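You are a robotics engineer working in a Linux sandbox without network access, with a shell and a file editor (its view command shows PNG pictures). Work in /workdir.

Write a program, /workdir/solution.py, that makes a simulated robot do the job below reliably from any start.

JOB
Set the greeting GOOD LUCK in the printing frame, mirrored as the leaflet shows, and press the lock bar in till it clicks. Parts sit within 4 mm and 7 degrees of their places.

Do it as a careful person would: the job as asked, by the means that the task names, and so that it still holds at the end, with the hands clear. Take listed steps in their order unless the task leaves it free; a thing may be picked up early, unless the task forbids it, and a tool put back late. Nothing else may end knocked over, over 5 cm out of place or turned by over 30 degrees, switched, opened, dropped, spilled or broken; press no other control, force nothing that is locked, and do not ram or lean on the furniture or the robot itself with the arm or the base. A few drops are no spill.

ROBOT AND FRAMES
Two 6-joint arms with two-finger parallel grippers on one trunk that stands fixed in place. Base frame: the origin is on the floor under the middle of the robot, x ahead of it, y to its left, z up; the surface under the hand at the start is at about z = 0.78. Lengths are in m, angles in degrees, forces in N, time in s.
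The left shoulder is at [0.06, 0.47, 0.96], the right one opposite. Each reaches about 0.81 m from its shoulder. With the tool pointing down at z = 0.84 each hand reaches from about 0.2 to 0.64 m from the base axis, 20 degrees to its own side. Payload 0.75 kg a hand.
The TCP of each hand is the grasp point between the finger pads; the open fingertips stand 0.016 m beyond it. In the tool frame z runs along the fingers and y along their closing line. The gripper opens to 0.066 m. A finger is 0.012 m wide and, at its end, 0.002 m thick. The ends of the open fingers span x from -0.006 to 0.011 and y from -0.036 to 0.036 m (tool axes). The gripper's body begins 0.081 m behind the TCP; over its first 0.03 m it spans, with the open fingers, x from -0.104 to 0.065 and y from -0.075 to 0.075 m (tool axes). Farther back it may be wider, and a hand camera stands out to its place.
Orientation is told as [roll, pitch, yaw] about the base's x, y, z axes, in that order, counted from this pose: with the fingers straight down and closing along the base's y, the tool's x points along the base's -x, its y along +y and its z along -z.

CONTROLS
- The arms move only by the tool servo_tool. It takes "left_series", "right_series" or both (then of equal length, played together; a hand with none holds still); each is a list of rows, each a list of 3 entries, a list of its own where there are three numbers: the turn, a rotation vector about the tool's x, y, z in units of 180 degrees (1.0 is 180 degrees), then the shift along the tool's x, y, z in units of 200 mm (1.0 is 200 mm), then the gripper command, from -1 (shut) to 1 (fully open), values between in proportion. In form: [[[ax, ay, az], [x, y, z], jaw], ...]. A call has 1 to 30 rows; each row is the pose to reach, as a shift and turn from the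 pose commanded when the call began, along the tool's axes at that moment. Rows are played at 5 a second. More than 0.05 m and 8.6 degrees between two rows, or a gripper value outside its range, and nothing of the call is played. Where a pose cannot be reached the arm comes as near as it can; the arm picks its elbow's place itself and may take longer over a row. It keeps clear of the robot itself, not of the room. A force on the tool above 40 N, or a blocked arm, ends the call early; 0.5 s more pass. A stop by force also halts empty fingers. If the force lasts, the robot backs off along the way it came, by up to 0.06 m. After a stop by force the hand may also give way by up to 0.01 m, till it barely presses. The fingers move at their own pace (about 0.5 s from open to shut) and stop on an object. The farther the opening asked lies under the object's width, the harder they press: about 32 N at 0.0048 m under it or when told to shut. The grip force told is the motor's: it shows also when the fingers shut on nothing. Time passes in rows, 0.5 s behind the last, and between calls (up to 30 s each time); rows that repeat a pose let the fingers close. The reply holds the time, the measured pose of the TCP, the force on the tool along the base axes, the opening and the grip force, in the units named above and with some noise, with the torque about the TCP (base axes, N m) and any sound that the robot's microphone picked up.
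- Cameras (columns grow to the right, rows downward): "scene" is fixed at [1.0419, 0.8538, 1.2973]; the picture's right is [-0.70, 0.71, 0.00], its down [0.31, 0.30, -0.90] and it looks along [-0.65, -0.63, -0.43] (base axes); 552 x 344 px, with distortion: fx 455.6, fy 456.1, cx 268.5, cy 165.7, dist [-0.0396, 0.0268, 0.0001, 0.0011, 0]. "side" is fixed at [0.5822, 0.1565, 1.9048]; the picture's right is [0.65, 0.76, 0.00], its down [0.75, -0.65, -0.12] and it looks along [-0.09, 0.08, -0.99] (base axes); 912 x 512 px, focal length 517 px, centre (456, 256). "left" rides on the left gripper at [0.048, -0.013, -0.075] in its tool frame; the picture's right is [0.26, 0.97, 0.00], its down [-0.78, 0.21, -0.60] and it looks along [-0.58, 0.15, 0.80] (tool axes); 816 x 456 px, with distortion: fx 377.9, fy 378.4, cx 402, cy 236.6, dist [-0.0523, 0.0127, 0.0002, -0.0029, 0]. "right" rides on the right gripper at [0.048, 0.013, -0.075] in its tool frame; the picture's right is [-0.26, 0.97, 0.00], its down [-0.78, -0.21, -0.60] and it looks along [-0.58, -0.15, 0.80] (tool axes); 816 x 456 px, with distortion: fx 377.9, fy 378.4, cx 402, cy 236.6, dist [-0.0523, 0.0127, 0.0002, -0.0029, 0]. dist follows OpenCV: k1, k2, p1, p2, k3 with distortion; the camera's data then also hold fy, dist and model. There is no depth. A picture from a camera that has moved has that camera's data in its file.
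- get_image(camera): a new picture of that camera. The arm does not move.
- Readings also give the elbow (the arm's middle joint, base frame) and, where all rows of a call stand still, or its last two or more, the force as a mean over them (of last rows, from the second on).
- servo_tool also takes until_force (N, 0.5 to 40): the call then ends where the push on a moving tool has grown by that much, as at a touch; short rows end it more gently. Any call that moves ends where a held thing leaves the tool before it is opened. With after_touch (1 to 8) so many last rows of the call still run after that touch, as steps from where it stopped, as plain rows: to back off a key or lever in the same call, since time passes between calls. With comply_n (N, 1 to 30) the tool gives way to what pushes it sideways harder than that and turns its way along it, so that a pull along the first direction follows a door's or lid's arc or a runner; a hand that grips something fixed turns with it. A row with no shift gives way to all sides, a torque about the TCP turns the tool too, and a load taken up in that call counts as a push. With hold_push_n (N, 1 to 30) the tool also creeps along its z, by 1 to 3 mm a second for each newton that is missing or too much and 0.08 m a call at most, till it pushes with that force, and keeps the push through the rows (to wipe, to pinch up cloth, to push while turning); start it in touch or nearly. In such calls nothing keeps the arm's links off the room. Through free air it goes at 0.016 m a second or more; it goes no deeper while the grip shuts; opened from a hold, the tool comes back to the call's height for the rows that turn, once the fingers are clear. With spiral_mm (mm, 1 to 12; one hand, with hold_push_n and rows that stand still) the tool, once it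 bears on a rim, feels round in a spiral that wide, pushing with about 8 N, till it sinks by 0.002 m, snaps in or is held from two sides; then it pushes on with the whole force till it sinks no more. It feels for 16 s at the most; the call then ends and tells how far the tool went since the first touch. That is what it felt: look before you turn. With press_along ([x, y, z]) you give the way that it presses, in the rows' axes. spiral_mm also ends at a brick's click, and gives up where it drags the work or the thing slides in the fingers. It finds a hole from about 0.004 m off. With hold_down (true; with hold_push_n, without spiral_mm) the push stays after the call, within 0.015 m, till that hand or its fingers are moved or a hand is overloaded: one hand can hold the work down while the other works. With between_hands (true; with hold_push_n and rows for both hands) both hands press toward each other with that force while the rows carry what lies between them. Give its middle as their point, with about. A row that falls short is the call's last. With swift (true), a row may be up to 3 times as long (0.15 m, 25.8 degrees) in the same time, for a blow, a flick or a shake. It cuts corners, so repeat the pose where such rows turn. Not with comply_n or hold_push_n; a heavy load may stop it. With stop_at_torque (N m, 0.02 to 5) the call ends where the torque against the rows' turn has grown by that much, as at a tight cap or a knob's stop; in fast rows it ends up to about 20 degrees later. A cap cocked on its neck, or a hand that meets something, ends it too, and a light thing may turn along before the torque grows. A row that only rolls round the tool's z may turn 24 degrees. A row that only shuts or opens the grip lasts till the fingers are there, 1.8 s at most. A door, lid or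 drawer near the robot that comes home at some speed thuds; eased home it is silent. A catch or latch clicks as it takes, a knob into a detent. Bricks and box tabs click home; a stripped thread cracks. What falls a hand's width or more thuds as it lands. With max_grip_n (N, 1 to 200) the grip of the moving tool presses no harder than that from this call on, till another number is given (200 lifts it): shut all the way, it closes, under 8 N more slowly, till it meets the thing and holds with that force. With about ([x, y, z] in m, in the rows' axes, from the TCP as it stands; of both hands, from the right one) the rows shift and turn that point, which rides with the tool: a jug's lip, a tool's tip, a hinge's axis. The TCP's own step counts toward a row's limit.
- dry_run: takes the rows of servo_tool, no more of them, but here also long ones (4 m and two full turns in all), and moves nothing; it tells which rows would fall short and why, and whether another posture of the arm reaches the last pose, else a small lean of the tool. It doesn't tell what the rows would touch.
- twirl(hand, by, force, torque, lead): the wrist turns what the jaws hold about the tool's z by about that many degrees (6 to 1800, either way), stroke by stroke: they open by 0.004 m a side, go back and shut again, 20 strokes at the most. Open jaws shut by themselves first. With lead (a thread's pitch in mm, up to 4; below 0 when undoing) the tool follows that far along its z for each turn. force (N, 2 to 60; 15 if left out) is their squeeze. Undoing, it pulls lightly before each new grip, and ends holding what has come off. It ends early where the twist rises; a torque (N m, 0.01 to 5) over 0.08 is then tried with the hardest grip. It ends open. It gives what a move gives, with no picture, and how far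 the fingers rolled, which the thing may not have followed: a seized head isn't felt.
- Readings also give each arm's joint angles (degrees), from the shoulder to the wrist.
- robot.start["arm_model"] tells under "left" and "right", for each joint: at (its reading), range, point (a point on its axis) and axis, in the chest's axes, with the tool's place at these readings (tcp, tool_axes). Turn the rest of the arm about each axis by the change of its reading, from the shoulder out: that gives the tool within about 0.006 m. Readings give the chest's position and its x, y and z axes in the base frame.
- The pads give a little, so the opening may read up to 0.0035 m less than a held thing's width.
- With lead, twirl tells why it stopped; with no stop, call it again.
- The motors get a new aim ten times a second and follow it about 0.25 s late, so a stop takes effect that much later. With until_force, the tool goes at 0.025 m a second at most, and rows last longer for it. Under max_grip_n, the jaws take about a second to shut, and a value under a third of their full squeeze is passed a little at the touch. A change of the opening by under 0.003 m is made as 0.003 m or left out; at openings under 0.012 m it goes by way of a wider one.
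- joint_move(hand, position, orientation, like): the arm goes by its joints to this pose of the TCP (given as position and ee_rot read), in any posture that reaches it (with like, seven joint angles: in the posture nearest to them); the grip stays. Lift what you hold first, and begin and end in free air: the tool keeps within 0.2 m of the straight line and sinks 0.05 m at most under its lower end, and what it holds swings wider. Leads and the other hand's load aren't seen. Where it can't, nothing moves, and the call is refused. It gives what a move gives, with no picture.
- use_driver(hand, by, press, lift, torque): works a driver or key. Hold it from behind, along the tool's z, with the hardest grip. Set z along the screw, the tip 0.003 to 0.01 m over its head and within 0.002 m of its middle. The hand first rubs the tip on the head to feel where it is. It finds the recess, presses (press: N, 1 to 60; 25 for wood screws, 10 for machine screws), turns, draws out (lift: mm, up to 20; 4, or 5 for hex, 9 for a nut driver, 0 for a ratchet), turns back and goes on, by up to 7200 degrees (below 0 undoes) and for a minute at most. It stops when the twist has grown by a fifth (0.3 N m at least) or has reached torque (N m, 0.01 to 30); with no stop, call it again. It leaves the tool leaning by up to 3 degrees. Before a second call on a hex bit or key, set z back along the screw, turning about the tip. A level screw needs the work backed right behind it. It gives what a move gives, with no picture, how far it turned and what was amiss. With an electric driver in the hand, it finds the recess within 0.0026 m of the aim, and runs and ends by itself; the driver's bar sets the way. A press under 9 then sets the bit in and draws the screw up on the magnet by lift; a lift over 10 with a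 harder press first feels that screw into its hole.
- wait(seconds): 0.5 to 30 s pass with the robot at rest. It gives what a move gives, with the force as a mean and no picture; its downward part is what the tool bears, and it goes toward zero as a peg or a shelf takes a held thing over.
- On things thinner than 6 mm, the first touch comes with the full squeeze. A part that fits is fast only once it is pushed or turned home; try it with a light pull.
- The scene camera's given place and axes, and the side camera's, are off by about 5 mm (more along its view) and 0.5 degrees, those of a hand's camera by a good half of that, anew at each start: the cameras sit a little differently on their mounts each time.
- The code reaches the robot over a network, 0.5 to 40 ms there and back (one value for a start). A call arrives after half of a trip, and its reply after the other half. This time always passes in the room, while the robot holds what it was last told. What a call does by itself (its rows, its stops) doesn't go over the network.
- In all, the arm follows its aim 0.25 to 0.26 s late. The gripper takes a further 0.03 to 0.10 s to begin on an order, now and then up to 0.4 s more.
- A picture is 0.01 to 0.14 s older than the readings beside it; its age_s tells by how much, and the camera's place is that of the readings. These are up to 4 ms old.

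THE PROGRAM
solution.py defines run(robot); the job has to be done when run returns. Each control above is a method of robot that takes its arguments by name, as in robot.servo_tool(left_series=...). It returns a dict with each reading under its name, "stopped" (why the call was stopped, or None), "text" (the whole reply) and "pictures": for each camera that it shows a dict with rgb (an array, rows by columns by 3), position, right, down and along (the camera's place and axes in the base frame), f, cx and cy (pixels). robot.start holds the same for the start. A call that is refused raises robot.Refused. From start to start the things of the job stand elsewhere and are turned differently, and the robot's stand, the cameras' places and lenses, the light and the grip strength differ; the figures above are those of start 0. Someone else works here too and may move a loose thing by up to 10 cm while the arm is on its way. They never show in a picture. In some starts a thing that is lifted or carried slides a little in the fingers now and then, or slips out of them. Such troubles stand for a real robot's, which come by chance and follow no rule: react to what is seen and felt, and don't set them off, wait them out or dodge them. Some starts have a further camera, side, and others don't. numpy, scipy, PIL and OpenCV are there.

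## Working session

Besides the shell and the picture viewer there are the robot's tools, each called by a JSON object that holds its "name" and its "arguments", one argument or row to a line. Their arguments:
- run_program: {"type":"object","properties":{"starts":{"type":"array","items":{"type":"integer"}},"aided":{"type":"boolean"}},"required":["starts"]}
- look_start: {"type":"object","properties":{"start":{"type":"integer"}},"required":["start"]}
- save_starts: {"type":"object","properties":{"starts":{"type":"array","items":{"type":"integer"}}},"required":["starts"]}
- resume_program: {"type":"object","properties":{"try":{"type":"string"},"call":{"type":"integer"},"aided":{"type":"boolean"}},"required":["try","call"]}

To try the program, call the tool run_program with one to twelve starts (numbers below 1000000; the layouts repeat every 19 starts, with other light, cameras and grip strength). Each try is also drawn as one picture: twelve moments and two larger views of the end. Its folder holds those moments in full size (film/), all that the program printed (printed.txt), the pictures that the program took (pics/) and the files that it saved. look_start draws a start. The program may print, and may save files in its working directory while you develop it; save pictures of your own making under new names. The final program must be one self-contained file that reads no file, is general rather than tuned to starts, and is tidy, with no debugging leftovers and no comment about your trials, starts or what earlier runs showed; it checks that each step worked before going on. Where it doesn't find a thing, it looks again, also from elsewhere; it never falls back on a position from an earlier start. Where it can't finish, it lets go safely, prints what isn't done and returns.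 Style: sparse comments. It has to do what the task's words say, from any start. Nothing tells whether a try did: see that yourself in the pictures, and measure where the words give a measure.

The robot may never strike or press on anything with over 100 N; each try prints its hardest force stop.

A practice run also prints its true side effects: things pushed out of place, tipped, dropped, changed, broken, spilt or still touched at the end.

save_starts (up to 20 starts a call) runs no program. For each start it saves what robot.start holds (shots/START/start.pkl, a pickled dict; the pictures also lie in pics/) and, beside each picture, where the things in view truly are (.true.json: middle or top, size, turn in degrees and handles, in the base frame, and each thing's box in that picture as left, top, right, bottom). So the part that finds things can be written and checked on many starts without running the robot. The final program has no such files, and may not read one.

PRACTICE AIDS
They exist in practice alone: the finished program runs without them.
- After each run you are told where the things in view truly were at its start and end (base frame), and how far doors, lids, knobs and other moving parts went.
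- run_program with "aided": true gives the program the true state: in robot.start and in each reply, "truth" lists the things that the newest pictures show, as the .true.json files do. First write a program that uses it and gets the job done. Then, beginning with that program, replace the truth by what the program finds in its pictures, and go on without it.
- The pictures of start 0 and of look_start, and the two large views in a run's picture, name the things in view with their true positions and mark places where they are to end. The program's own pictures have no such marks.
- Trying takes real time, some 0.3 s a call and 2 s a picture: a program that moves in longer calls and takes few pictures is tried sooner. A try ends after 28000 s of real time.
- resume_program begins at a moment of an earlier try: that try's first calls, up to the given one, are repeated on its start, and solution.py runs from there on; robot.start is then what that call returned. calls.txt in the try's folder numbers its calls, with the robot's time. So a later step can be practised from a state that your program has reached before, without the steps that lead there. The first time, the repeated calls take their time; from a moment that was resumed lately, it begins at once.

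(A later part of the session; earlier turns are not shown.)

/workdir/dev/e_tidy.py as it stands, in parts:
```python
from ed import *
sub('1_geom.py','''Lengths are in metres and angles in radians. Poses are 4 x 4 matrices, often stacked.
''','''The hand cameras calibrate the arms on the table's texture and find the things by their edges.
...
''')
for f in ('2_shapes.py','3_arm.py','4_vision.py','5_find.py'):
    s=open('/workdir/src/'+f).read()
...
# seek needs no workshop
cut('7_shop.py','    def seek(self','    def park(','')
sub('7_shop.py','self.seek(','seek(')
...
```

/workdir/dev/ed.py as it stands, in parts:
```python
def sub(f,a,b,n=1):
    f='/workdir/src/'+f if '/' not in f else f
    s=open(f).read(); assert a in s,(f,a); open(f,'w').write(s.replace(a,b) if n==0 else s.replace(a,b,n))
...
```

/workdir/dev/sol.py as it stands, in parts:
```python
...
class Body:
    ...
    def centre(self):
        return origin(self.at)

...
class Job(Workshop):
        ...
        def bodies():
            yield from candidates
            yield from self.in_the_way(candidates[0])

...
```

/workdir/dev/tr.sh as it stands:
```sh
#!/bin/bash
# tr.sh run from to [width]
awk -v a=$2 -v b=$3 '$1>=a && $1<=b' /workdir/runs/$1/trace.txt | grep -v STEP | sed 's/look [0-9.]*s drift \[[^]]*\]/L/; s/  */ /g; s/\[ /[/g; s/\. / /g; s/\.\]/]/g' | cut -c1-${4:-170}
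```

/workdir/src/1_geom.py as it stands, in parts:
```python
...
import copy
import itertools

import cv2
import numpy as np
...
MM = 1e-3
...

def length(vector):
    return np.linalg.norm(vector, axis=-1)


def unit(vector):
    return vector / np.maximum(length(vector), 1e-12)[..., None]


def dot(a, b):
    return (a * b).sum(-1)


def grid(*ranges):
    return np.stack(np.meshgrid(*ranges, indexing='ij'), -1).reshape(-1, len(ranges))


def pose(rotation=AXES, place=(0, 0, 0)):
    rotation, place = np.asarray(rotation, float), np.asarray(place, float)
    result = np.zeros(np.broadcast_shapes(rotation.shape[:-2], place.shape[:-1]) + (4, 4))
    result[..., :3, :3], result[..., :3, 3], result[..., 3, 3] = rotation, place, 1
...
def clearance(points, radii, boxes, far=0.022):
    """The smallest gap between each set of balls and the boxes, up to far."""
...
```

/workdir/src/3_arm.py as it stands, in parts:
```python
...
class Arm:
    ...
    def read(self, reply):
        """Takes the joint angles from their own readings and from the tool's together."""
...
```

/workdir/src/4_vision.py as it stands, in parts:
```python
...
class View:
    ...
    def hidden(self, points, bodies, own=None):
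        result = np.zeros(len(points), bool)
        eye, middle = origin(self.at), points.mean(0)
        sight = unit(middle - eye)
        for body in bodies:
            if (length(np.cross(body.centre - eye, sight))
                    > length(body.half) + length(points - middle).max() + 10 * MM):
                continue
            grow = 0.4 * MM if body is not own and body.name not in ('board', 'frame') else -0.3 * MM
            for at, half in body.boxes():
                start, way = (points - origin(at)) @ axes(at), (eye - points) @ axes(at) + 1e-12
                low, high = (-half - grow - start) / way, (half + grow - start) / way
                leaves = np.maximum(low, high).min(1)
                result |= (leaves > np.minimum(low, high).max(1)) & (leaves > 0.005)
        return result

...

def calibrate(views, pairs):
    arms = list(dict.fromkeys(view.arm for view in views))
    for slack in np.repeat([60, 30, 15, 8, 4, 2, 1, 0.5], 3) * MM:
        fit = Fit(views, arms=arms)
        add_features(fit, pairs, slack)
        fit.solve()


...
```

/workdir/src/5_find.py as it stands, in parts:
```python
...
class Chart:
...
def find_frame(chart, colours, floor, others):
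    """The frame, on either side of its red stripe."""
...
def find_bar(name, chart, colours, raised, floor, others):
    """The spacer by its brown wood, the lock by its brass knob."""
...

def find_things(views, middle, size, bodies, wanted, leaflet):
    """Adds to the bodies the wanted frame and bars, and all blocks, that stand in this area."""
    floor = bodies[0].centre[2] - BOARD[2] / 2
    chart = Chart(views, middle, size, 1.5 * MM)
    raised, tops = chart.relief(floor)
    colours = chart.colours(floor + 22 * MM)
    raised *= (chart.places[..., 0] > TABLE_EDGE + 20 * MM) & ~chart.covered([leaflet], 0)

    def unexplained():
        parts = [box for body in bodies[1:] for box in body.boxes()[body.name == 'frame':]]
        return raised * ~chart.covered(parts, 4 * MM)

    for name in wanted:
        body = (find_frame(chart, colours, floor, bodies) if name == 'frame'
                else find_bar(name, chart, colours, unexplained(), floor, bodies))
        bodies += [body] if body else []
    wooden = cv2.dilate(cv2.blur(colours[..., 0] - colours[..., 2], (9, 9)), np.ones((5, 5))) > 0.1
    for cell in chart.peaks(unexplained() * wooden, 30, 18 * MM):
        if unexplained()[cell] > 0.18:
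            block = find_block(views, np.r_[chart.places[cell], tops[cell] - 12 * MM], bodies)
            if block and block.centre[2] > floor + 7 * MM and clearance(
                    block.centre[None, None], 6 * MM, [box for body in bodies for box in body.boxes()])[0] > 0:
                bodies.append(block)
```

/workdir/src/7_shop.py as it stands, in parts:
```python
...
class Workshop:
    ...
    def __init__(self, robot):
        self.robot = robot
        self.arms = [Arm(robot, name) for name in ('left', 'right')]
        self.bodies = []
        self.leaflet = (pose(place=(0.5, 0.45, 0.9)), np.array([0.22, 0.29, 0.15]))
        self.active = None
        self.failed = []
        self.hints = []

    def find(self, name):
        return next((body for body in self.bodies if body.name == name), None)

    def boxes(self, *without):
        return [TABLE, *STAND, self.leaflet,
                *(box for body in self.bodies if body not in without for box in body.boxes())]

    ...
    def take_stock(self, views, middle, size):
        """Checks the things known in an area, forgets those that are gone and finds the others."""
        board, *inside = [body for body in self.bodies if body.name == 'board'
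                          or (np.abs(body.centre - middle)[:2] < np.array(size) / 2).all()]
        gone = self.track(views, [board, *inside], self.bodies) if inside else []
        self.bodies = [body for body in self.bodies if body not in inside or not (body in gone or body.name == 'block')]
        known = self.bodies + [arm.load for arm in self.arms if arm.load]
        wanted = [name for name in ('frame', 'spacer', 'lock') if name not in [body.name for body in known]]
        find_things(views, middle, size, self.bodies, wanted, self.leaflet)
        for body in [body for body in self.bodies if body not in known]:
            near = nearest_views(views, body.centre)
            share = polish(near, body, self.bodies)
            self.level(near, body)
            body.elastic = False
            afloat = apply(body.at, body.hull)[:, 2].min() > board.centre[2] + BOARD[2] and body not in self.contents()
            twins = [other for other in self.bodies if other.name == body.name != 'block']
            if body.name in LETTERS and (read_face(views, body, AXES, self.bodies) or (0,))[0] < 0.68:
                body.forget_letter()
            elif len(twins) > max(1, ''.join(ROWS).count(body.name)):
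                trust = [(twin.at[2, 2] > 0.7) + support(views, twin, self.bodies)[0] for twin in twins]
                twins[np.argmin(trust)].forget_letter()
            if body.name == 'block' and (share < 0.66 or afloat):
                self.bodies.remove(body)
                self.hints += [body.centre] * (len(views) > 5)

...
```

View /workdir/runs/020_start66/film/11_896s.png

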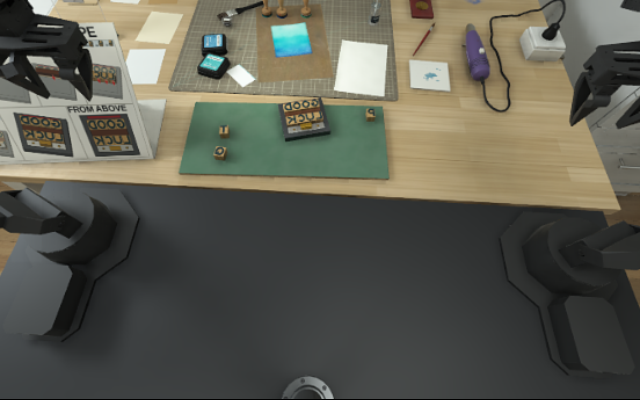

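```bash
cd /workdir/dev; cat > e_fast.py <<'E'
from ed import *
import glob
sub('1_geom.py','''def length(vector):
    return np.linalg.norm(vector, axis=-1)
''','''def dot(a, b):
    return np.einsum('...i,...i', a, b)


def cross(a, b):
    return a[..., [1, 2, 0]] * b[..., [2, 0, 1]] - a[..., [2, 0, 1]] * b[..., [1, 2, 0]]


def length(vector):
    return np.sqrt(dot(vector, vector))
''')
sub('1_geom.py','''def dot(a, b):
    return (a * b).sum(-1)


''','')
for f in glob.glob('/workdir/src/*.py'):
    s=open(f).read(); open(f,'w').write(s.replace('np.cross(','cross('))
sub('4_vision.py','''        sight = unit(middle - eye)
        for body in bodies:
            if (length(cross(body.centre - eye, sight))
                    > length(body.half) + length(points - middle).max() + 10 * MM):
                continue
''','''        aside, reach = cross(AXES, unit(middle - eye)), length(points - middle).max() + 10 * MM
        for body in bodies:
            if length((body.centre - eye) @ aside) > length(body.half) + reach:
                continue
''')
sub('5_find.py','''def find_things(views, middle, size, bodies, wanted, leaflet):
    """Adds to the bodies the wanted frame and bars, and all blocks, that stand in this area."""
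''','''def find_things(views, middle, size, bodies, wanted, leaflet):
    """Seeks the wanted frame and bars, then blocks, in this area; yields a new body or None for each guess."""
''')
sub('5_find.py','''        body = (find_frame(chart, colours, floor, bodies) if name == 'frame'
                else find_bar(name, chart, colours, unexplained(), floor, bodies))
        bodies += [body] if body else []
''','''        yield (find_frame(chart, colours, floor, bodies) if name == 'frame'
               else find_bar(name, chart, colours, unexplained(), floor, bodies))
''')
sub('5_find.py','''            if block and block.centre[2] > floor + 7 * MM and clearance(
                    block.centre[None, None], 6 * MM, [box for body in bodies for box in body.boxes()])[0] > 0:
                bodies.append(block)
''','''            taken = [box for body in bodies for box in body.boxes()]
            new = block and block.centre[2] > floor + 7 * MM and clearance(block.centre[None, None], 6 * MM, taken) > 0
            yield block if new else None
''')
sub('7_shop.py','''        find_things(views, middle, size, self.bodies, wanted, self.leaflet)
''','''        for body in find_things(views, middle, size, self.bodies, wanted, self.leaflet):
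            self.bodies += [body] if body else []
            self.keep_in_touch()
''')
sub('7_shop.py','''    def find(self, name):''','''    def keep_in_touch(self):
        """Calls the robot now and then in long computations, so that the link doesn't fall silent."""
        if time.process_time() > self.next_call:
            self.robot.wait(seconds=0.5)
            self.next_call = time.process_time() + 10

    def find(self, name):''')
sub('7_shop.py','''        self.hints = []
''','''        self.hints = []
        self.next_call = 0
''')
sub('7_shop.py','''        calibrate(views, pairs)
        board.anchor''','''        calibrate(views, pairs)
        self.keep_in_touch()
        board.anchor''')
sub('1_geom.py','import itertools\n','import itertools\nimport time\n')
E
python3 e_fast.py; cd ..; ./build.sh; cd dev; OMP_NUM_THREADS=1 python3 t32.py 020_start66 020_start108 2>&1 | cut -c1-430; grep -m1 stock ../runs/020_start108/trace.txt;  awk 'length>120{print FILENAME":"FNR": "length}' ../src/*.py
```

```text
2227 solution.py
020_start66 cpu 78 gap 21 rss 500 C(256,305,20) D(381,-48,20) G(383,-155,20) K(358,-106,20) L(422,199,20) O(361,161,20) O(374,338,20) P(434,-118,20) Q(291,243,20) T(355,245,20) block(486,198,13) board(357,92,5) frame(409,53,14) lock(288,27,15) spacer(279,162,17)
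020_start108 cpu 85 gap 16 rss 559 C(237,269,20) D(263,-172,20) G(307,-152,20) K(415,155,20) L(297,295,20) P(410,-166,20) Q(284,201,20) T(347,200,20) block(474,-80,13) block(482,138,15) block(476,268,14) board(343,47,5) frame(378,47,14) lock(280,-15,18) spacer(311,137,18)
  63   134 stock 117s 26 @363,47,200 board(343,47,5 T0) frame(378,47,14 T0) spacer(311,137,18 T0) lock(280,-15,18 T90) K(415,155,20 T0) Q(284,201,20 T0) G(307,-152,20 T0) T(347,200,20 T0) P(410,-166,20 T0) D(263,-172,20 T0) L(297,295,20 T0) C(237,269,20 T0) block(476,268,14 T3) block(482,138,15 T4) block(474,-80,13 T1)
```

{"name": "run_program", "arguments": {
  "starts": [75,100,101,102,103,105,106,109,110,111],
  "aided": false
}}

```text
start 75: the program ran to its end; ended at 1157 s after 511 calls; force stops 0; side effects: none; picture: runs/021_start75/film.png
truly, at the start (base frame, m): printing frame middle [0.396, 0.089, 0.797], turned 173.0 degrees; letter g block middle [0.269, -0.097, 0.801], turned -49.0 degrees; letter o block middle [0.452, -0.012, 0.801], turned 16.0 degrees; letter o block middle [0.401, 0.266, 0.801], turned 58.0 degrees; letter d block middle [0.374, 0.192, 0.801], turned -4.0 degrees; letter l block middle [0.485, 0.279, 0.793], turned -79.0 degrees; letter u block middle [0.415, 0.313, 0.801], turned -86.0 degrees; letter c block middle [0.326, 0.344, 0.801], turned -5.0 degrees; letter k block middle [0.254, -0.044, 0.801], turned -59.0 degrees; spacer bar middle [0.268, 0.17, 0.797], turned 79.0 degrees; lock bar middle [0.339, -0.164, 0.796], turned 81.0 degrees; letter p block middle [0.415, -0.113, 0.801], turned -88.0 degrees; project board middle [0.347, 0.1, 0.784], turned -90.0 degrees; letter q block middle [0.287, 0.253, 0.801], turned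 -98.0 degrees; letter t block middle [0.351, 0.253, 0.801], turned -83.0 degrees; paper towel middle [0.62, -0.104, 0.784], its own corners [[0.525, -0.026, 0.785], [0.512, -0.163, 0.784], [0.716, -0.182, 0.785], [0.729, -0.045, 0.787]], 100% lying open
truly, at the end (base frame, m): printing frame middle [0.396, 0.089, 0.797], turned 173.0 degrees; letter g block middle [0.358, 0.063, 0.806], turned 173.0 degrees; letter o block middle [0.404, 0.057, 0.806], turned -7.0 degrees; letter o block middle [0.381, 0.06, 0.806], turned 173.0 degrees; letter d block middle [0.427, 0.055, 0.806], turned 173.0 degrees; letter l block middle [0.362, 0.104, 0.806], turned 173.0 degrees; letter u block middle [0.383, 0.102, 0.806], turned 173.0 degrees; letter c block middle [0.406, 0.099, 0.806], turned 173.0 degrees; letter k block middle [0.43, 0.096, 0.806], turned 173.0 degrees; spacer bar middle [0.394, 0.079, 0.802], turned -7.0 degrees; lock bar middle [0.4, 0.122, 0.805], turned -7.0 degrees; letter q block middle [0.287, 0.253, 0.801], turned -98.0 degrees; leaflet middle [0.377, 0.599, 0.913], turned -93.0 degrees; letter t block middle [0.351, 0.253, 0.801], turned -83.0 degrees
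GOOD LUCK is set and the lock has clicked.
cpu 277 calls 512 pics 137 3 ['the grasp of the L failed', 'the grasp of the lock failed']

start 100: the program ran to its end; ended at 1279 s after 608 calls; force stops 0; side effects: none; picture: runs/021_start100/film.png
truly, at the start (base frame, m): printing frame middle [0.511, -0.089, 0.797], turned -48.0 degrees; letter g block middle [0.585, -0.277, 0.793], turned -80.0 degrees; letter o block middle [0.402, -0.27, 0.801], turned -119.0 degrees; letter o block middle [0.477, 0.06, 0.801], turned -175.0 degrees; letter d block middle [0.572, 0.06, 0.796], turned -119.0 degrees; letter l block middle [0.44, 0.196, 0.801], turned 94.0 degrees; letter u block middle [0.54, 0.115, 0.801], turned 121.0 degrees; letter c block middle [0.58, 0.174, 0.793], turned -109.0 degrees; letter k block middle [0.516, 0.039, 0.801], turned 85.0 degrees; spacer bar middle [0.387, -0.009, 0.797], turned 70.0 degrees; lock bar middle [0.346, -0.123, 0.798], turned -111.0 degrees; letter q block middle [0.387, 0.103, 0.801], turned -98.0 degrees; letter t block middle [0.451, 0.103, 0.801], turned -83.0 degrees; letter p block middle [0.515, -0.263, 0.801], turned -88.0 degrees; project board middle [0.447, -0.05, 0.784], turned -90.0 degrees; leaflet middle [0.448, 0.434, 0.913], turned -91.0 degrees
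truly, at the end (base frame, m): printing frame middle [0.478, -0.108, 0.797], turned -24.0 degrees; letter g block middle [0.522, -0.095, 0.806], turned -24.0 degrees; letter o block middle [0.48, -0.076, 0.806], turned -24.0 degrees; letter o block middle [0.501, -0.085, 0.806], turned 156.0 degrees; letter d block middle [0.46, -0.067, 0.806], turned -24.0 degrees; letter l block middle [0.506, -0.133, 0.806], turned -24.0 degrees; letter u block middle [0.487, -0.124, 0.806], turned -24.0 degrees; letter c block middle [0.466, -0.115, 0.806], turned -24.0 degrees; letter k block middle [0.444, -0.105, 0.806], turned -24.0 degrees; spacer bar middle [0.483, -0.1, 0.802], turned -24.0 degrees; lock bar middle [0.464, -0.139, 0.805], turned -24.0 degrees; leaflet middle [0.448, 0.434, 0.913], turned -91.0 degrees
truly, parts that move: spray button slides from 0 (shut) to 6 (open) mm: -0 at the start, -0 to -0 on the way, -0 at the end
GOOD LUCK is set and the lock has clicked.
cpu 252 calls 609 pics 152 1 ['the C does not enter the frame']

start 101: the program ran to its end; ended at 681 s after 331 calls; force stops 0; side effects: none; picture: runs/021_start101/film.png
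truly, at the start (base frame, m): printing frame middle [0.413, 0.021, 0.797], turned 5.0 degrees; letter g block middle [0.474, -0.222, 0.791], turned 148.0 degrees; letter o block middle [0.305, -0.037, 0.801], turned 75.0 degrees; letter o block middle [0.408, 0.272, 0.801], turned 115.0 degrees; letter d block middle [0.468, 0.124, 0.801], turned 24.0 degrees; letter l block middle [0.298, 0.26, 0.801], turned 71.0 degrees; letter u block middle [0.421, 0.151, 0.801], turned 103.0 degrees; letter c block middle [0.359, 0.292, 0.801], turned -22.0 degrees; letter k block middle [0.472, -0.102, 0.801], turned 148.0 degrees; spacer bar middle [0.33, 0.138, 0.797], turned -68.0 degrees; lock bar middle [0.319, -0.195, 0.797], turned 139.0 degrees; letter t block middle [0.401, 0.212, 0.801], turned -83.0 degrees; letter q block middle [0.337, 0.212, 0.801], turned -98.0 degrees; letter p block middle [0.463, -0.155, 0.801], turned -88.0 degrees; project board middle [0.396, 0.059, 0.784], turned -90.0 degrees; card offcut middle [0.616, 0.187, 0.783], its own corners [[0.628, 0.231, 0.783], [0.572, 0.175, 0.783], [0.604, 0.143, 0.783], [0.66, 0.2, 0.783]], 100% lying open
truly, at the end (base frame, m): printing frame middle [0.414, 0.024, 0.797], turned 5.0 degrees; letter g block middle [0.446, 0.057, 0.806], turned 5.0 degrees; letter o block middle [0.399, 0.053, 0.806], turned -175.0 degrees; letter o block middle [0.422, 0.055, 0.806], turned 5.0 degrees; letter d block middle [0.377, 0.051, 0.806], turned 5.0 degrees; letter l block middle [0.451, 0.015, 0.806], turned 5.0 degrees; letter u block middle [0.429, 0.014, 0.806], turned 5.0 degrees; letter c block middle [0.407, 0.012, 0.806], turned 5.0 degrees; letter k block middle [0.383, 0.01, 0.806], turned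 5.0 degrees; spacer bar middle [0.413, 0.033, 0.802], turned -175.0 degrees; lock bar middle [0.417, -0.01, 0.805], turned -175.0 degrees; leaflet middle [0.414, 0.54, 0.913], turned -91.0 degrees; letter q block middle [0.337, 0.212, 0.801], turned -98.0 degrees; letter t block middle [0.401, 0.212, 0.801], turned -83.0 degrees
truly, parts that move: heat tool switch slides from 0 (shut) to 12 (open) mm: -0 at the start, -0 to -0 on the way, -0 at the end
GOOD LUCK is set and the lock has clicked.
cpu 124 calls 332 pics 82 0 []

start 102: the program ran to its end; ended at 584 s after 286 calls; force stops 0; side effects: none; picture: runs/021_start102/film.png
truly, at the start (base frame, m): printing frame middle [0.385, 0.057, 0.797], turned -90.0 degrees; letter g block middle [0.367, -0.055, 0.801], turned 110.0 degrees; letter o block middle [0.452, -0.096, 0.801], turned -90.0 degrees; letter o block middle [0.439, 0.156, 0.801], turned -159.0 degrees; letter d block middle [0.451, -0.034, 0.801], turned 91.0 degrees; letter l block middle [0.253, 0.28, 0.801], turned -5.0 degrees; letter u block middle [0.256, 0.166, 0.801], turned 75.0 degrees; letter c block middle [0.335, 0.302, 0.801], turned -62.0 degrees; letter k block middle [0.293, -0.141, 0.801], turned 53.0 degrees; spacer bar middle [0.458, 0.25, 0.797], turned 98.0 degrees; lock bar middle [0.29, 0.047, 0.798], turned 89.0 degrees; letter p block middle [0.419, -0.156, 0.801], turned -88.0 degrees; project board middle [0.35, 0.056, 0.784], turned -90.0 degrees; letter q block middle [0.289, 0.209, 0.801], turned -98.0 degrees; letter t block middle [0.353, 0.209, 0.801], turned -83.0 degrees; paper towel middle [0.62, -0.104, 0.784], its own corners [[0.525, -0.026, 0.785], [0.512, -0.163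, 0.784], [0.716, -0.182, 0.785], [0.729, -0.045, 0.787]], 100% lying open
truly, at the end (base frame, m): printing frame middle [0.387, 0.054, 0.797], turned -90.0 degrees; letter g block middle [0.417, 0.02, 0.806], turned -90.0 degrees; letter o block middle [0.417, 0.066, 0.806], turned -90.0 degrees; letter o block middle [0.417, 0.042, 0.806], turned 90.0 degrees; letter d block middle [0.417, 0.089, 0.806], turned -90.0 degrees; letter l block middle [0.376, 0.018, 0.806], turned -90.0 degrees; letter u block middle [0.376, 0.04, 0.806], turned -90.0 degrees; letter c block middle [0.376, 0.063, 0.806], turned -90.0 degrees; letter k block middle [0.376, 0.086, 0.806], turned -90.0 degrees; spacer bar middle [0.397, 0.054, 0.802], turned 90.0 degrees; lock bar middle [0.353, 0.054, 0.805], turned 90.0 degrees; leaflet middle [0.33, 0.592, 0.913], turned -89.0 degrees; letter q block middle [0.289, 0.209, 0.801], turned -98.0 degrees; letter t block middle [0.353, 0.209, 0.801], turned -83.0 degrees; letter p block middle [0.419, -0.156, 0.801], turned -88.0 degrees
GOOD LUCK is set and the lock has clicked.
cpu 114 calls 287 pics 71 0 []

start 103: the program ran to its end; ended at 681 s after 343 calls; force stops 0; side effects: none; picture: runs/021_start103/film.png
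truly, at the start (base frame, m): printing frame middle [0.513, -0.057, 0.796], turned -82.0 degrees; letter g block middle [0.414, -0.148, 0.801], turned 132.0 degrees; letter o block middle [0.522, -0.335, 0.795], turned 91.0 degrees; letter o block middle [0.435, 0.107, 0.801], turned 87.0 degrees; letter d block middle [0.38, -0.001, 0.801], turned -155.0 degrees; letter l block middle [0.42, -0.053, 0.801], turned -3.0 degrees; letter u block middle [0.431, -0.204, 0.801], turned -50.0 degrees; letter c block middle [0.477, -0.204, 0.801], turned -153.0 degrees; letter k block middle [0.353, -0.367, 0.795], turned -164.0 degrees; spacer bar middle [0.341, -0.271, 0.797], turned -92.0 degrees; lock bar middle [0.296, -0.217, 0.798], turned -76.0 degrees; letter q block middle [0.337, 0.053, 0.801], turned -98.0 degrees; letter t block middle [0.401, 0.053, 0.801], turned -83.0 degrees; project board middle [0.397, -0.1, 0.784], turned -90.0 degrees; letter p block middle [0.465, -0.313, 0.801], turned -88.0 degrees; card offcut middle [0.616, 0.037, 0.783], its own corners [[0.628, 0.081, 0.783], [0.572, 0.025, 0.783], [0.604, -0.007, 0.783], [0.66, 0.05, 0.783]], 100% lying open
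truly, at the end (base frame, m): printing frame middle [0.476, -0.075, 0.797], turned -107.0 degrees; letter g block middle [0.495, -0.116, 0.806], turned -107.0 degrees; letter o block middle [0.508, -0.072, 0.806], turned 73.0 degrees; letter o block middle [0.502, -0.094, 0.806], turned -107.0 degrees; letter d block middle [0.515, -0.051, 0.806], turned -107.0 degrees; letter l block middle [0.455, -0.106, 0.806], turned -107.0 degrees; letter u block middle [0.461, -0.086, 0.806], turned -107.0 degrees; letter c block middle [0.468, -0.064, 0.806], turned -107.0 degrees; letter k block middle [0.474, -0.041, 0.806], turned -107.0 degrees; spacer bar middle [0.485, -0.079, 0.802], turned -107.0 degrees; lock bar middle [0.444, -0.066, 0.805], turned 74.0 degrees; leaflet middle [0.402, 0.384, 0.913], turned -90.0 degrees; letter p block middle [0.465, -0.313, 0.801], turned -88.0 degrees
GOOD LUCK is set and the lock has clicked.
cpu 126 calls 344 pics 82 0 []

start 105: the program ran to its end; ended at 1074 s after 528 calls; force stops 0; side effects: none; picture: runs/021_start105/film.png
truly, at the start (base frame, m): printing frame middle [0.465, 0.059, 0.796], turned 102.0 degrees; letter g block middle [0.265, -0.142, 0.801], turned -11.0 degrees; letter o block middle [0.48, -0.206, 0.791], turned 150.0 degrees; letter o block middle [0.367, -0.048, 0.801], turned -73.0 degrees; letter d block middle [0.485, 0.172, 0.791], turned -43.0 degrees; letter l block middle [0.411, 0.194, 0.801], turned -8.0 degrees; letter u block middle [0.36, 0.054, 0.801], turned 83.0 degrees; letter c block middle [0.456, 0.228, 0.801], turned 22.0 degrees; letter k block middle [0.483, -0.097, 0.792], turned 152.0 degrees; spacer bar middle [0.272, 0.269, 0.797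], turned -175.0 degrees; lock bar middle [0.323, -0.075, 0.798], turned 101.0 degrees; letter t block middle [0.351, 0.203, 0.801], turned -83.0 degrees; letter q block middle [0.287, 0.203, 0.801], turned -98.0 degrees; project board middle [0.347, 0.05, 0.784], turned -90.0 degrees; letter p block middle [0.415, -0.163, 0.801], turned -88.0 degrees; card offcut middle [0.566, 0.187, 0.783], its own corners [[0.578, 0.231, 0.783], [0.522, 0.175, 0.783], [0.554, 0.143, 0.783], [0.61, 0.2, 0.783]], 100% lying open
truly, at the end (base frame, m): printing frame middle [0.419, 0.071, 0.797], turned 125.0 degrees; letter g block middle [0.375, 0.082, 0.806], turned 125.0 degrees; letter o block middle [0.401, 0.044, 0.806], turned -55.0 degrees; letter o block middle [0.388, 0.063, 0.806], turned -55.0 degrees; letter d block middle [0.414, 0.025, 0.806], turned 125.0 degrees; letter l block middle [0.408, 0.106, 0.806], turned 125.0 degrees; letter u block middle [0.42, 0.089, 0.806], turned 125.0 degrees; letter c block middle [0.433, 0.07, 0.806], turned 125.0 degrees; letter k block middle [0.447, 0.05, 0.806], turned 125.0 degrees; spacer bar middle [0.411, 0.065, 0.802], turned -55.0 degrees; lock bar middle [0.447, 0.09, 0.805], turned 125.0 degrees; leaflet middle [0.359, 0.546, 0.913], turned -93.0 degrees; letter q block middle [0.287, 0.203, 0.801], turned -98.0 degrees; letter t block middle [0.351, 0.203, 0.801], turned -83.0 degrees; letter p block middle [0.415, -0.163, 0.801], turned -88.0 degrees
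truly, parts that move: heat tool switch slides from 0 (shut) to 12 (open) mm: -0 at the start, -0 to -0 on the way, -0 at the end
GOOD LUCK is set and the lock has clicked.
cpu 193 calls 529 pics 135 1 ['the U is not where it was']

start 106: the program ran to its end; ended at 1862 s after 681 calls; force stops 0; side effects: none; picture: runs/021_start106/film.png
truly, at the start (base frame, m): printing frame middle [0.434, 0.119, 0.797], turned 56.0 degrees; letter g block middle [0.364, -0.004, 0.801], turned -130.0 degrees; letter o block middle [0.362, -0.149, 0.801], turned 152.0 degrees; letter o block middle [0.311, 0.291, 0.801], turned 104.0 degrees; letter d block middle [0.365, -0.085, 0.801], turned 10.0 degrees; letter l block middle [0.323, 0.331, 0.801], turned 170.0 degrees; letter u block middle [0.331, 0.184, 0.801], turned 172.0 degrees; letter c block middle [0.384, 0.317, 0.801], turned 69.0 degrees; letter k block middle [0.455, -0.063, 0.801], turned -27.0 degrees; spacer bar middle [0.279, 0.152, 0.797], turned -89.0 degrees; lock bar middle [0.273, -0.162, 0.798], turned 113.0 degrees; project board middle [0.35, 0.089, 0.784], turned -91.0 degrees; letter q block middle [0.294, 0.243, 0.801], turned -99.0 degrees; letter t block middle [0.358, 0.242, 0.801], turned -84.0 degrees; letter p block middle [0.413, -0.126, 0.801], turned -89.0 degrees; card offcut middle [0.566, 0.237, 0.783], its own corners [[0.578, 0.281, 0.783], [0.522, 0.225, 0.783], [0.554, 0.193, 0.783], [0.61, 0.25, 0.783]], 100% lying open
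truly, at the end (base frame, m): printing frame middle [0.407, 0.118, 0.797], turned 45.0 degrees; letter g block middle [0.377, 0.196, 0.801], turned -136.0 degrees; letter o block middle [0.362, -0.149, 0.801], turned 152.0 degrees; letter o block middle [0.311, 0.291, 0.801], turned 104.0 degrees; letter d block middle [0.364, -0.085, 0.801], turned 10.0 degrees; letter l block middle [0.323, 0.331, 0.801], turned 170.0 degrees; letter u block middle [0.331, 0.184, 0.801], turned 172.0 degrees; letter c block middle [0.384, 0.317, 0.801], turned 69.0 degrees; letter k block middle [0.455, -0.063, 0.801], turned -27.0 degrees; spacer bar middle [0.279, 0.152, 0.797], turned -89.0 degrees; lock bar middle [0.273, -0.163, 0.798], turned 113.0 degrees; letter q block middle [0.294, 0.243, 0.801], turned -99.0 degrees; leaflet middle [0.37, 0.627, 0.913], turned -86.0 degrees; letter t block middle [0.357, 0.241, 0.801], turned -84.0 degrees
Not set in the frame: G, O, O, D, spacer, L, U, C, K, lock.
cpu 545 calls 682 pics 206 15 ['the grasp of the frame failed', 'the left arm was stopped: stopped in row', 'the G has slipped in the fingers', 'the grasp of the block failed']

start 109: the program ran to its end; ended at 844 s after 392 calls; force stops 0; side effects: none; picture: runs/021_start109/film.png
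truly, at the start (base frame, m): printing frame middle [0.378, -0.068, 0.797], turned -89.0 degrees; letter g block middle [0.45, -0.172, 0.801], turned -175.0 degrees; letter o block middle [0.255, -0.224, 0.801], turned -89.0 degrees; letter o block middle [0.327, 0.037, 0.801], turned 112.0 degrees; letter d block middle [0.391, -0.161, 0.801], turned -26.0 degrees; letter l block middle [0.386, 0.171, 0.801], turned 165.0 degrees; letter u block middle [0.444, 0.198, 0.795], turned -114.0 degrees; letter c block middle [0.478, 0.101, 0.791], turned -86.0 degrees; letter k block middle [0.253, -0.268, 0.801], turned 112.0 degrees; spacer bar middle [0.275, -0.036, 0.797], turned 87.0 degrees; lock bar middle [0.326, -0.295, 0.798], turned 108.0 degrees; letter t block middle [0.343, 0.084, 0.801], turned -82.0 degrees; letter q block middle [0.279, 0.082, 0.801], turned -97.0 degrees; project board middle [0.343, -0.069, 0.784], turned -89.0 degrees; letter p block middle [0.416, -0.28, 0.801], turned -87.0 degrees; card offcut middle [0.566, 0.087, 0.783], its own corners [[0.578, 0.131, 0.783], [0.522, 0.075, 0.783], [0.554, 0.043, 0.783], [0.61, 0.1, 0.783]], 100% lying open
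truly, at the end (base frame, m): printing frame middle [0.378, -0.069, 0.797], turned -89.0 degrees; letter g block middle [0.41, -0.102, 0.806], turned -89.0 degrees; letter o block middle [0.408, -0.056, 0.806], turned 91.0 degrees; letter o block middle [0.409, -0.079, 0.806], turned 91.0 degrees; letter d block middle [0.408, -0.033, 0.806], turned -89.0 degrees; letter l block middle [0.368, -0.105, 0.806], turned -89.0 degrees; letter u block middle [0.368, -0.083, 0.806], turned -89.0 degrees; letter c block middle [0.367, -0.06, 0.806], turned -89.0 degrees; letter k block middle [0.366, -0.036, 0.806], turned -89.0 degrees; spacer bar middle [0.388, -0.069, 0.802], turned -89.0 degrees; lock bar middle [0.345, -0.069, 0.805], turned -89.0 degrees; leaflet middle [0.357, 0.445, 0.913], turned -94.0 degrees; letter p block middle [0.416, -0.281, 0.801], turned -87.0 degrees; letter q block middle [0.279, 0.082, 0.801], turned -97.0 degrees
GOOD LUCK is set and the lock has clicked.
cpu 155 calls 393 pics 98 1 ['the U is not where it was']

start 110: the program ran to its end; ended at 812 s after 388 calls; force stops 0; side effects: none; picture: runs/021_start110/film.png
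truly, at the start (base frame, m): printing frame middle [0.502, 0.028, 0.797], turned 92.0 degrees; letter g block middle [0.453, -0.082, 0.801], turned -52.0 degrees; letter o block middle [0.308, -0.2, 0.801], turned 7.0 degrees; letter o block middle [0.506, 0.132, 0.801], turned -60.0 degrees; letter d block middle [0.534, -0.195, 0.793], turned 101.0 degrees; letter l block middle [0.43, 0.245, 0.801], turned 122.0 degrees; letter u block middle [0.336, 0.066, 0.801], turned -108.0 degrees; letter c block middle [0.388, 0.088, 0.801], turned -22.0 degrees; letter k block middle [0.511, -0.121, 0.801], turned 116.0 degrees; spacer bar middle [0.302, 0.222, 0.797], turned 91.0 degrees; lock bar middle [0.478, 0.201, 0.798], turned 167.0 degrees; letter q block middle [0.34, 0.19, 0.801], turned -97.0 degrees; letter t block middle [0.404, 0.191, 0.801], turned -82.0 degrees; project board middle [0.402, 0.038, 0.784], turned -89.0 degrees; letter p block middle [0.473, -0.174, 0.801], turned -87.0 degrees; card offcut middle [0.616, 0.187, 0.783], its own corners [[0.628, 0.231, 0.783], [0.572, 0.175, 0.783], [0.604, 0.143, 0.783], [0.66, 0.2, 0.783]], 100% lying open
truly, at the end (base frame, m): printing frame middle [0.464, 0.041, 0.797], turned 82.0 degrees; letter g block middle [0.439, 0.079, 0.806], turned 82.0 degrees; letter o block middle [0.432, 0.034, 0.806], turned -98.0 degrees; letter o block middle [0.436, 0.057, 0.806], turned -98.0 degrees; letter d block middle [0.429, 0.011, 0.806], turned 82.0 degrees; letter l block middle [0.48, 0.075, 0.806], turned 82.0 degrees; letter u block middle [0.477, 0.053, 0.806], turned 82.0 degrees; letter c block middle [0.474, 0.031, 0.806], turned 82.0 degrees; letter k block middle [0.47, 0.007, 0.806],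 turned 82.0 degrees; spacer bar middle [0.454, 0.042, 0.802], turned -98.0 degrees; lock bar middle [0.497, 0.036, 0.805], turned 82.0 degrees; leaflet middle [0.411, 0.529, 0.913], turned -85.0 degrees; letter q block middle [0.34, 0.19, 0.801], turned -97.0 degrees; letter t block middle [0.404, 0.191, 0.801], turned -82.0 degrees
GOOD LUCK is set and the lock has clicked.
cpu 163 calls 389 pics 96 1 ['the frame is not where it was']

start 111: the program ran to its end; ended at 730 s after 359 calls; force stops 0; side effects: none; picture: runs/021_start111/film.png
truly, at the start (base frame, m): printing frame middle [0.482, 0.032, 0.797], turned -91.0 degrees; letter g block middle [0.466, 0.15, 0.801], turned -41.0 degrees; letter o block middle [0.486, -0.071, 0.801], turned 35.0 degrees; letter o block middle [0.518, 0.143, 0.797], turned -47.0 degrees; letter d block middle [0.344, -0.025, 0.801], turned 29.0 degrees; letter l block middle [0.297, 0.289, 0.801], turned -37.0 degrees; letter u block middle [0.537, 0.251, 0.793], turned 60.0 degrees; letter c block middle [0.303, 0.137, 0.801], turned 180.0 degrees; letter k block middle [0.338, 0.037, 0.801], turned 114.0 degrees; spacer bar middle [0.387, -0.021, 0.797], turned -96.0 degrees; lock bar middle [0.533, -0.168, 0.791], turned -99.0 degrees; letter q block middle [0.338, 0.201, 0.801], turned -99.0 degrees; letter t block middle [0.402, 0.2, 0.801], turned -84.0 degrees; letter p block middle [0.459, -0.167, 0.801], turned -89.0 degrees; project board middle [0.395, 0.047, 0.784], turned -91.0 degrees; card offcut middle [0.616, 0.187, 0.783], its own corners [[0.628, 0.231, 0.783], [0.572, 0.175, 0.783], [0.604, 0.143, 0.783], [0.66, 0.2, 0.783]], 100% lying open
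truly, at the end (base frame, m): printing frame middle [0.459, 0.052, 0.797], turned -69.0 degrees; letter g block middle [0.499, 0.031, 0.806], turned -69.0 degrees; letter o block middle [0.491, 0.053, 0.806], turned -69.0 degrees; letter o block middle [0.482, 0.074, 0.806], turned -69.0 degrees; letter d block middle [0.474, 0.096, 0.806], turned -69.0 degrees; letter l block middle [0.461, 0.015, 0.806], turned -69.0 degrees; letter u block middle [0.453, 0.035, 0.806], turned -69.0 degrees; letter c block middle [0.445, 0.057, 0.806], turned -69.0 degrees; letter k block middle [0.436, 0.079, 0.806], turned -69.0 degrees; spacer bar middle [0.467, 0.056, 0.802], turned -69.0 degrees; lock bar middle [0.427, 0.04, 0.805], turned -69.0 degrees; leaflet middle [0.411, 0.584, 0.913], turned -83.0 degrees; letter q block middle [0.338, 0.201, 0.801], turned -99.0 degrees; letter t block middle [0.402, 0.2, 0.801], turned -84.0 degrees
truly, parts that move: spray button slides from 0 (shut) to 6 (open) mm: -0 at the start, -0 to -0 on the way, -0 at the end
GOOD LUCK is set and the lock has clicked.
cpu 137 calls 360 pics 87 0 []
```

```bash
cd /workdir/dev; ./tr.sh 021_start106 0 175 250
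```

```text
 67 191 stock 48s 26 @369,90,200 board(349,90,5 T0) frame(432,120,14 T0) spacer(278,153,17 T0) lock(267,-163,18 T86) O(361,-148,20 T0) D(364,-84,21 T0) K(454,-62,20 T0) U(330,185,20 T0) C(383,318,20 T0) G(363,-3,20 T0) P(411,-125,20 T0) T(356,242,20 
 67 191 SHIFT [432.2 119.6 794.1]
 69 204 L | frame [0.2 0 -0.1 0 -0 -0 ] s0.96/231
 70 206 line 14 uv [0.2 -0.2 0.8 -0.1 -0.1 0.2] F [-0 -2 2]
 71 207 line 19 uv [0 -0.1 1.8 -0.1 -0.1 -0.2] F [-0 -0 7]
 72 208 grip 0.0 -> 0.0 F 25
 72 208 TROUBLE the grasp of the frame failed 
 72 208 RECOVER [[432.4 119.6 794 ]]
 73 210 grip 5.0 -> 6.0 F 0
 74 212 line 70 [0.2 0.1 -0.3 0 0 -0.3] F [1 -1 -4]
 87 251 stock 19s 5 @432,120,120 board(349,90,5 T0) frame(432,120,14 T0) spacer(278,153,17 T0) lock(267,-163,18 T86) O(361,-148,20 T0) D(364,-84,21 T0) K(454,-62,20 T0) U(329,185,20 T0) C(383,318,20 T0) G(363,-3,20 T0) P(411,-125,20 T0) T(356,242,20 
 87 251 SHIFT [432.3 120.1 793.8]
 90 268 L | frame [-0.3 0.1 0.1 0 0.1 -0.1] s0.98/188
 91 269 line 14 uv [0.2 -0.1 0.5 -0.1 -0.1 -0.2] F [0 -1 2]
 92 271 line 18 uv [0.2 -0.7 1.6 -0.1 -0.1 -0.1] F [0 -2 7]
 93 272 grip 0.0 -> 0.0 F 25
 93 272 TROUBLE the grasp of the frame failed 
 93 272 RECOVER [[432 120.2 794 ]]
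 94 273 grip 5.0 -> 6.7 F 2
 95 276 line 70 [0 -0.7 -0.5 -0.2 -0 -0 ] F [-1 0 -4]
 108 315 stock 20s 5 @432,120,120 board(349,90,5 T0) frame(432,121,14 T0) spacer(278,153,17 T0) lock(267,-163,18 T86) O(361,-148,20 T0) D(364,-84,21 T0) K(454,-62,20 T0) U(329,185,20 T0) C(383,318,20 T0) G(363,-3,20 T0) P(411,-125,20 T0) T(356,242,20
 108 315 SHIFT [431.5 120.6 793.9]
 111 331 L | frame [-0.3 0.1 -0 0 0 -0.2] s0.99/141
 112 333 line 14 uv [-0.2 0.4 0 -0 -0.1 -0.1] F [-0 -1 2]
 113 334 line 18 uv [0.3 -0.6 1.8 -0 -0.1 -0.1] F [-1 2 8]
 114 336 grip 0.0 -> 0.0 F 25
 114 336 TROUBLE the grasp of the frame failed 
 114 336 RECOVER [[431.2 120.8 793.9]]
 115 336 grip 5.0 -> 6.0 F 0
 116 339 line 70 [0.4 1.1 -1.1 -0.2 -0.1 -0.1] F [1 -1 -4]
 128 367 stock 11s 5 @431,121,120 board(349,90,5 T0) frame(432,120,14 T0) spacer(277,153,17 T0) lock(267,-163,18 T86) O(361,-148,20 T0) D(364,-84,21 T0) K(454,-62,20 T0) U(329,185,20 T0) C(383,318,20 T0) G(363,-3,20 T0) P(411,-125,20 T0) T(356,242,20
 128 367 SHIFT [431.9 119.9 793.7]
 130 382 L | frame [0.5 -1.2 0.2 0 0 -0.1] s0.93/165
 131 384 line 15 uv [0.6 -0.6 1.8 -0.4 -0 -0.1] F [1 4 1]
 132 386 line 20 uv [-0.3 -0.7 2 -0.3 -0 0 ] F [1 -0 9]
 133 387 grip 0.0 -> 0.0 F 24
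 133 387 TROUBLE the grasp of the frame failed 
 133 387 RECOVER [[432.4 118.7 793.9]]
 134 388 grip 5.0 -> 5.8 F 0
 135 390 line 70 [-1.1 -0.2 -0.9 -0.2 0.1 -0.4] F [1 0 -4]
 148 432 stock 23s 5 @432,119,120 board(349,90,5 T0) frame(434,117,14 T0) spacer(277,153,17 T0) lock(267,-163,18 T86) O(361,-148,20 T0) D(364,-84,21 T0) K(454,-62,20 T0) U(329,185,20 T0) C(383,318,20 T0) G(363,-3,20 T0) P(411,-125,20 T0) T(356,242,20
 148 432 SHIFT [433.6 117 793.9]
 150 450 L | frame [0.8 0.7 0.1 0 0 0.1] s1.00/228
 151 452 line 14 uv [0.7 0.1 0.3 0 -0 -0.3] F [-1 -2 3]
 152 453 line 18 uv [0.9 -0.2 -0.2 -0 -0 -0.3] F [-0 -2 3]
 153 454 grip 0.0 -> 11.8 F 33
 154 457 line 38 uv [5.7 -2.5 -1.1 -0.1 -0.1 0.5] F [-2 -10 -4]
 155 458 line 6 uv [5.7 -2.3 0.4 -0.1 -0.2 0.5] F [-1 -8 -5]
 156 460 line 6 [4.8 3.7 0.4 0.1 -0.2 0.4] F [6 -5 -4]
 157 461 grip 21.3 -> 21.8 F 0
 158 462 line 32 uv [-0 -0.4 -0.8 -0 0 0 ] F [-1 -2 -3]
 159 464 grip 66.0 -> 65.5 F 0
 160 464 L | frame [1.7 -0.1 0.1 0 0 0.4] s0.99/228
 160 464 SHIFTED [406.4 119.5 794 ] False
 160 464 plan 0.0s G left axis 1 lean 1 -> 1 [364.1 -3.6 799.6] -> [409.4 165.5 804.5] SLOT
 162 468 L | G [-0.5 0.9 0 -0 0 -0.3] s0.98/81
 163 470 line 15 [-0.2 0.5 -0.2 0.2 0.2 0 ] F [1 -1 4]
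 164 472 line 18 [0.8 -0.9 3 -0.2 -0.1 -0 ] F [2 -1 6]
 165 473 line 3 [0.8 -1 2.8 -0.3 -0.1 -0 ] F [2 -2 6]
 166 474 grip 0.0 -> 20.9 F 32
 167 476 line 32 [-0.8 0.6 -0.7 0 -0.1 -0 ] F [0 -1 -4]
 167 482 TEXT stopped in row 25 (left hand): the held thing left the tool; the commanded pose is now the measured one
 168 482 TROUBLE the left arm was stopped: stopped in row 25 (left hand): the held thing left the tool; the commanded pose is now the measured one 
 168 482 RECOVER [[403 134.5 844.8]]
 169 482 grip 5.0 -> 6.0 F 0
 170 484 line 25 uv [0.4 1 -3.8 0.4 -0.1 0.2] F [-0 -1 -5]
```

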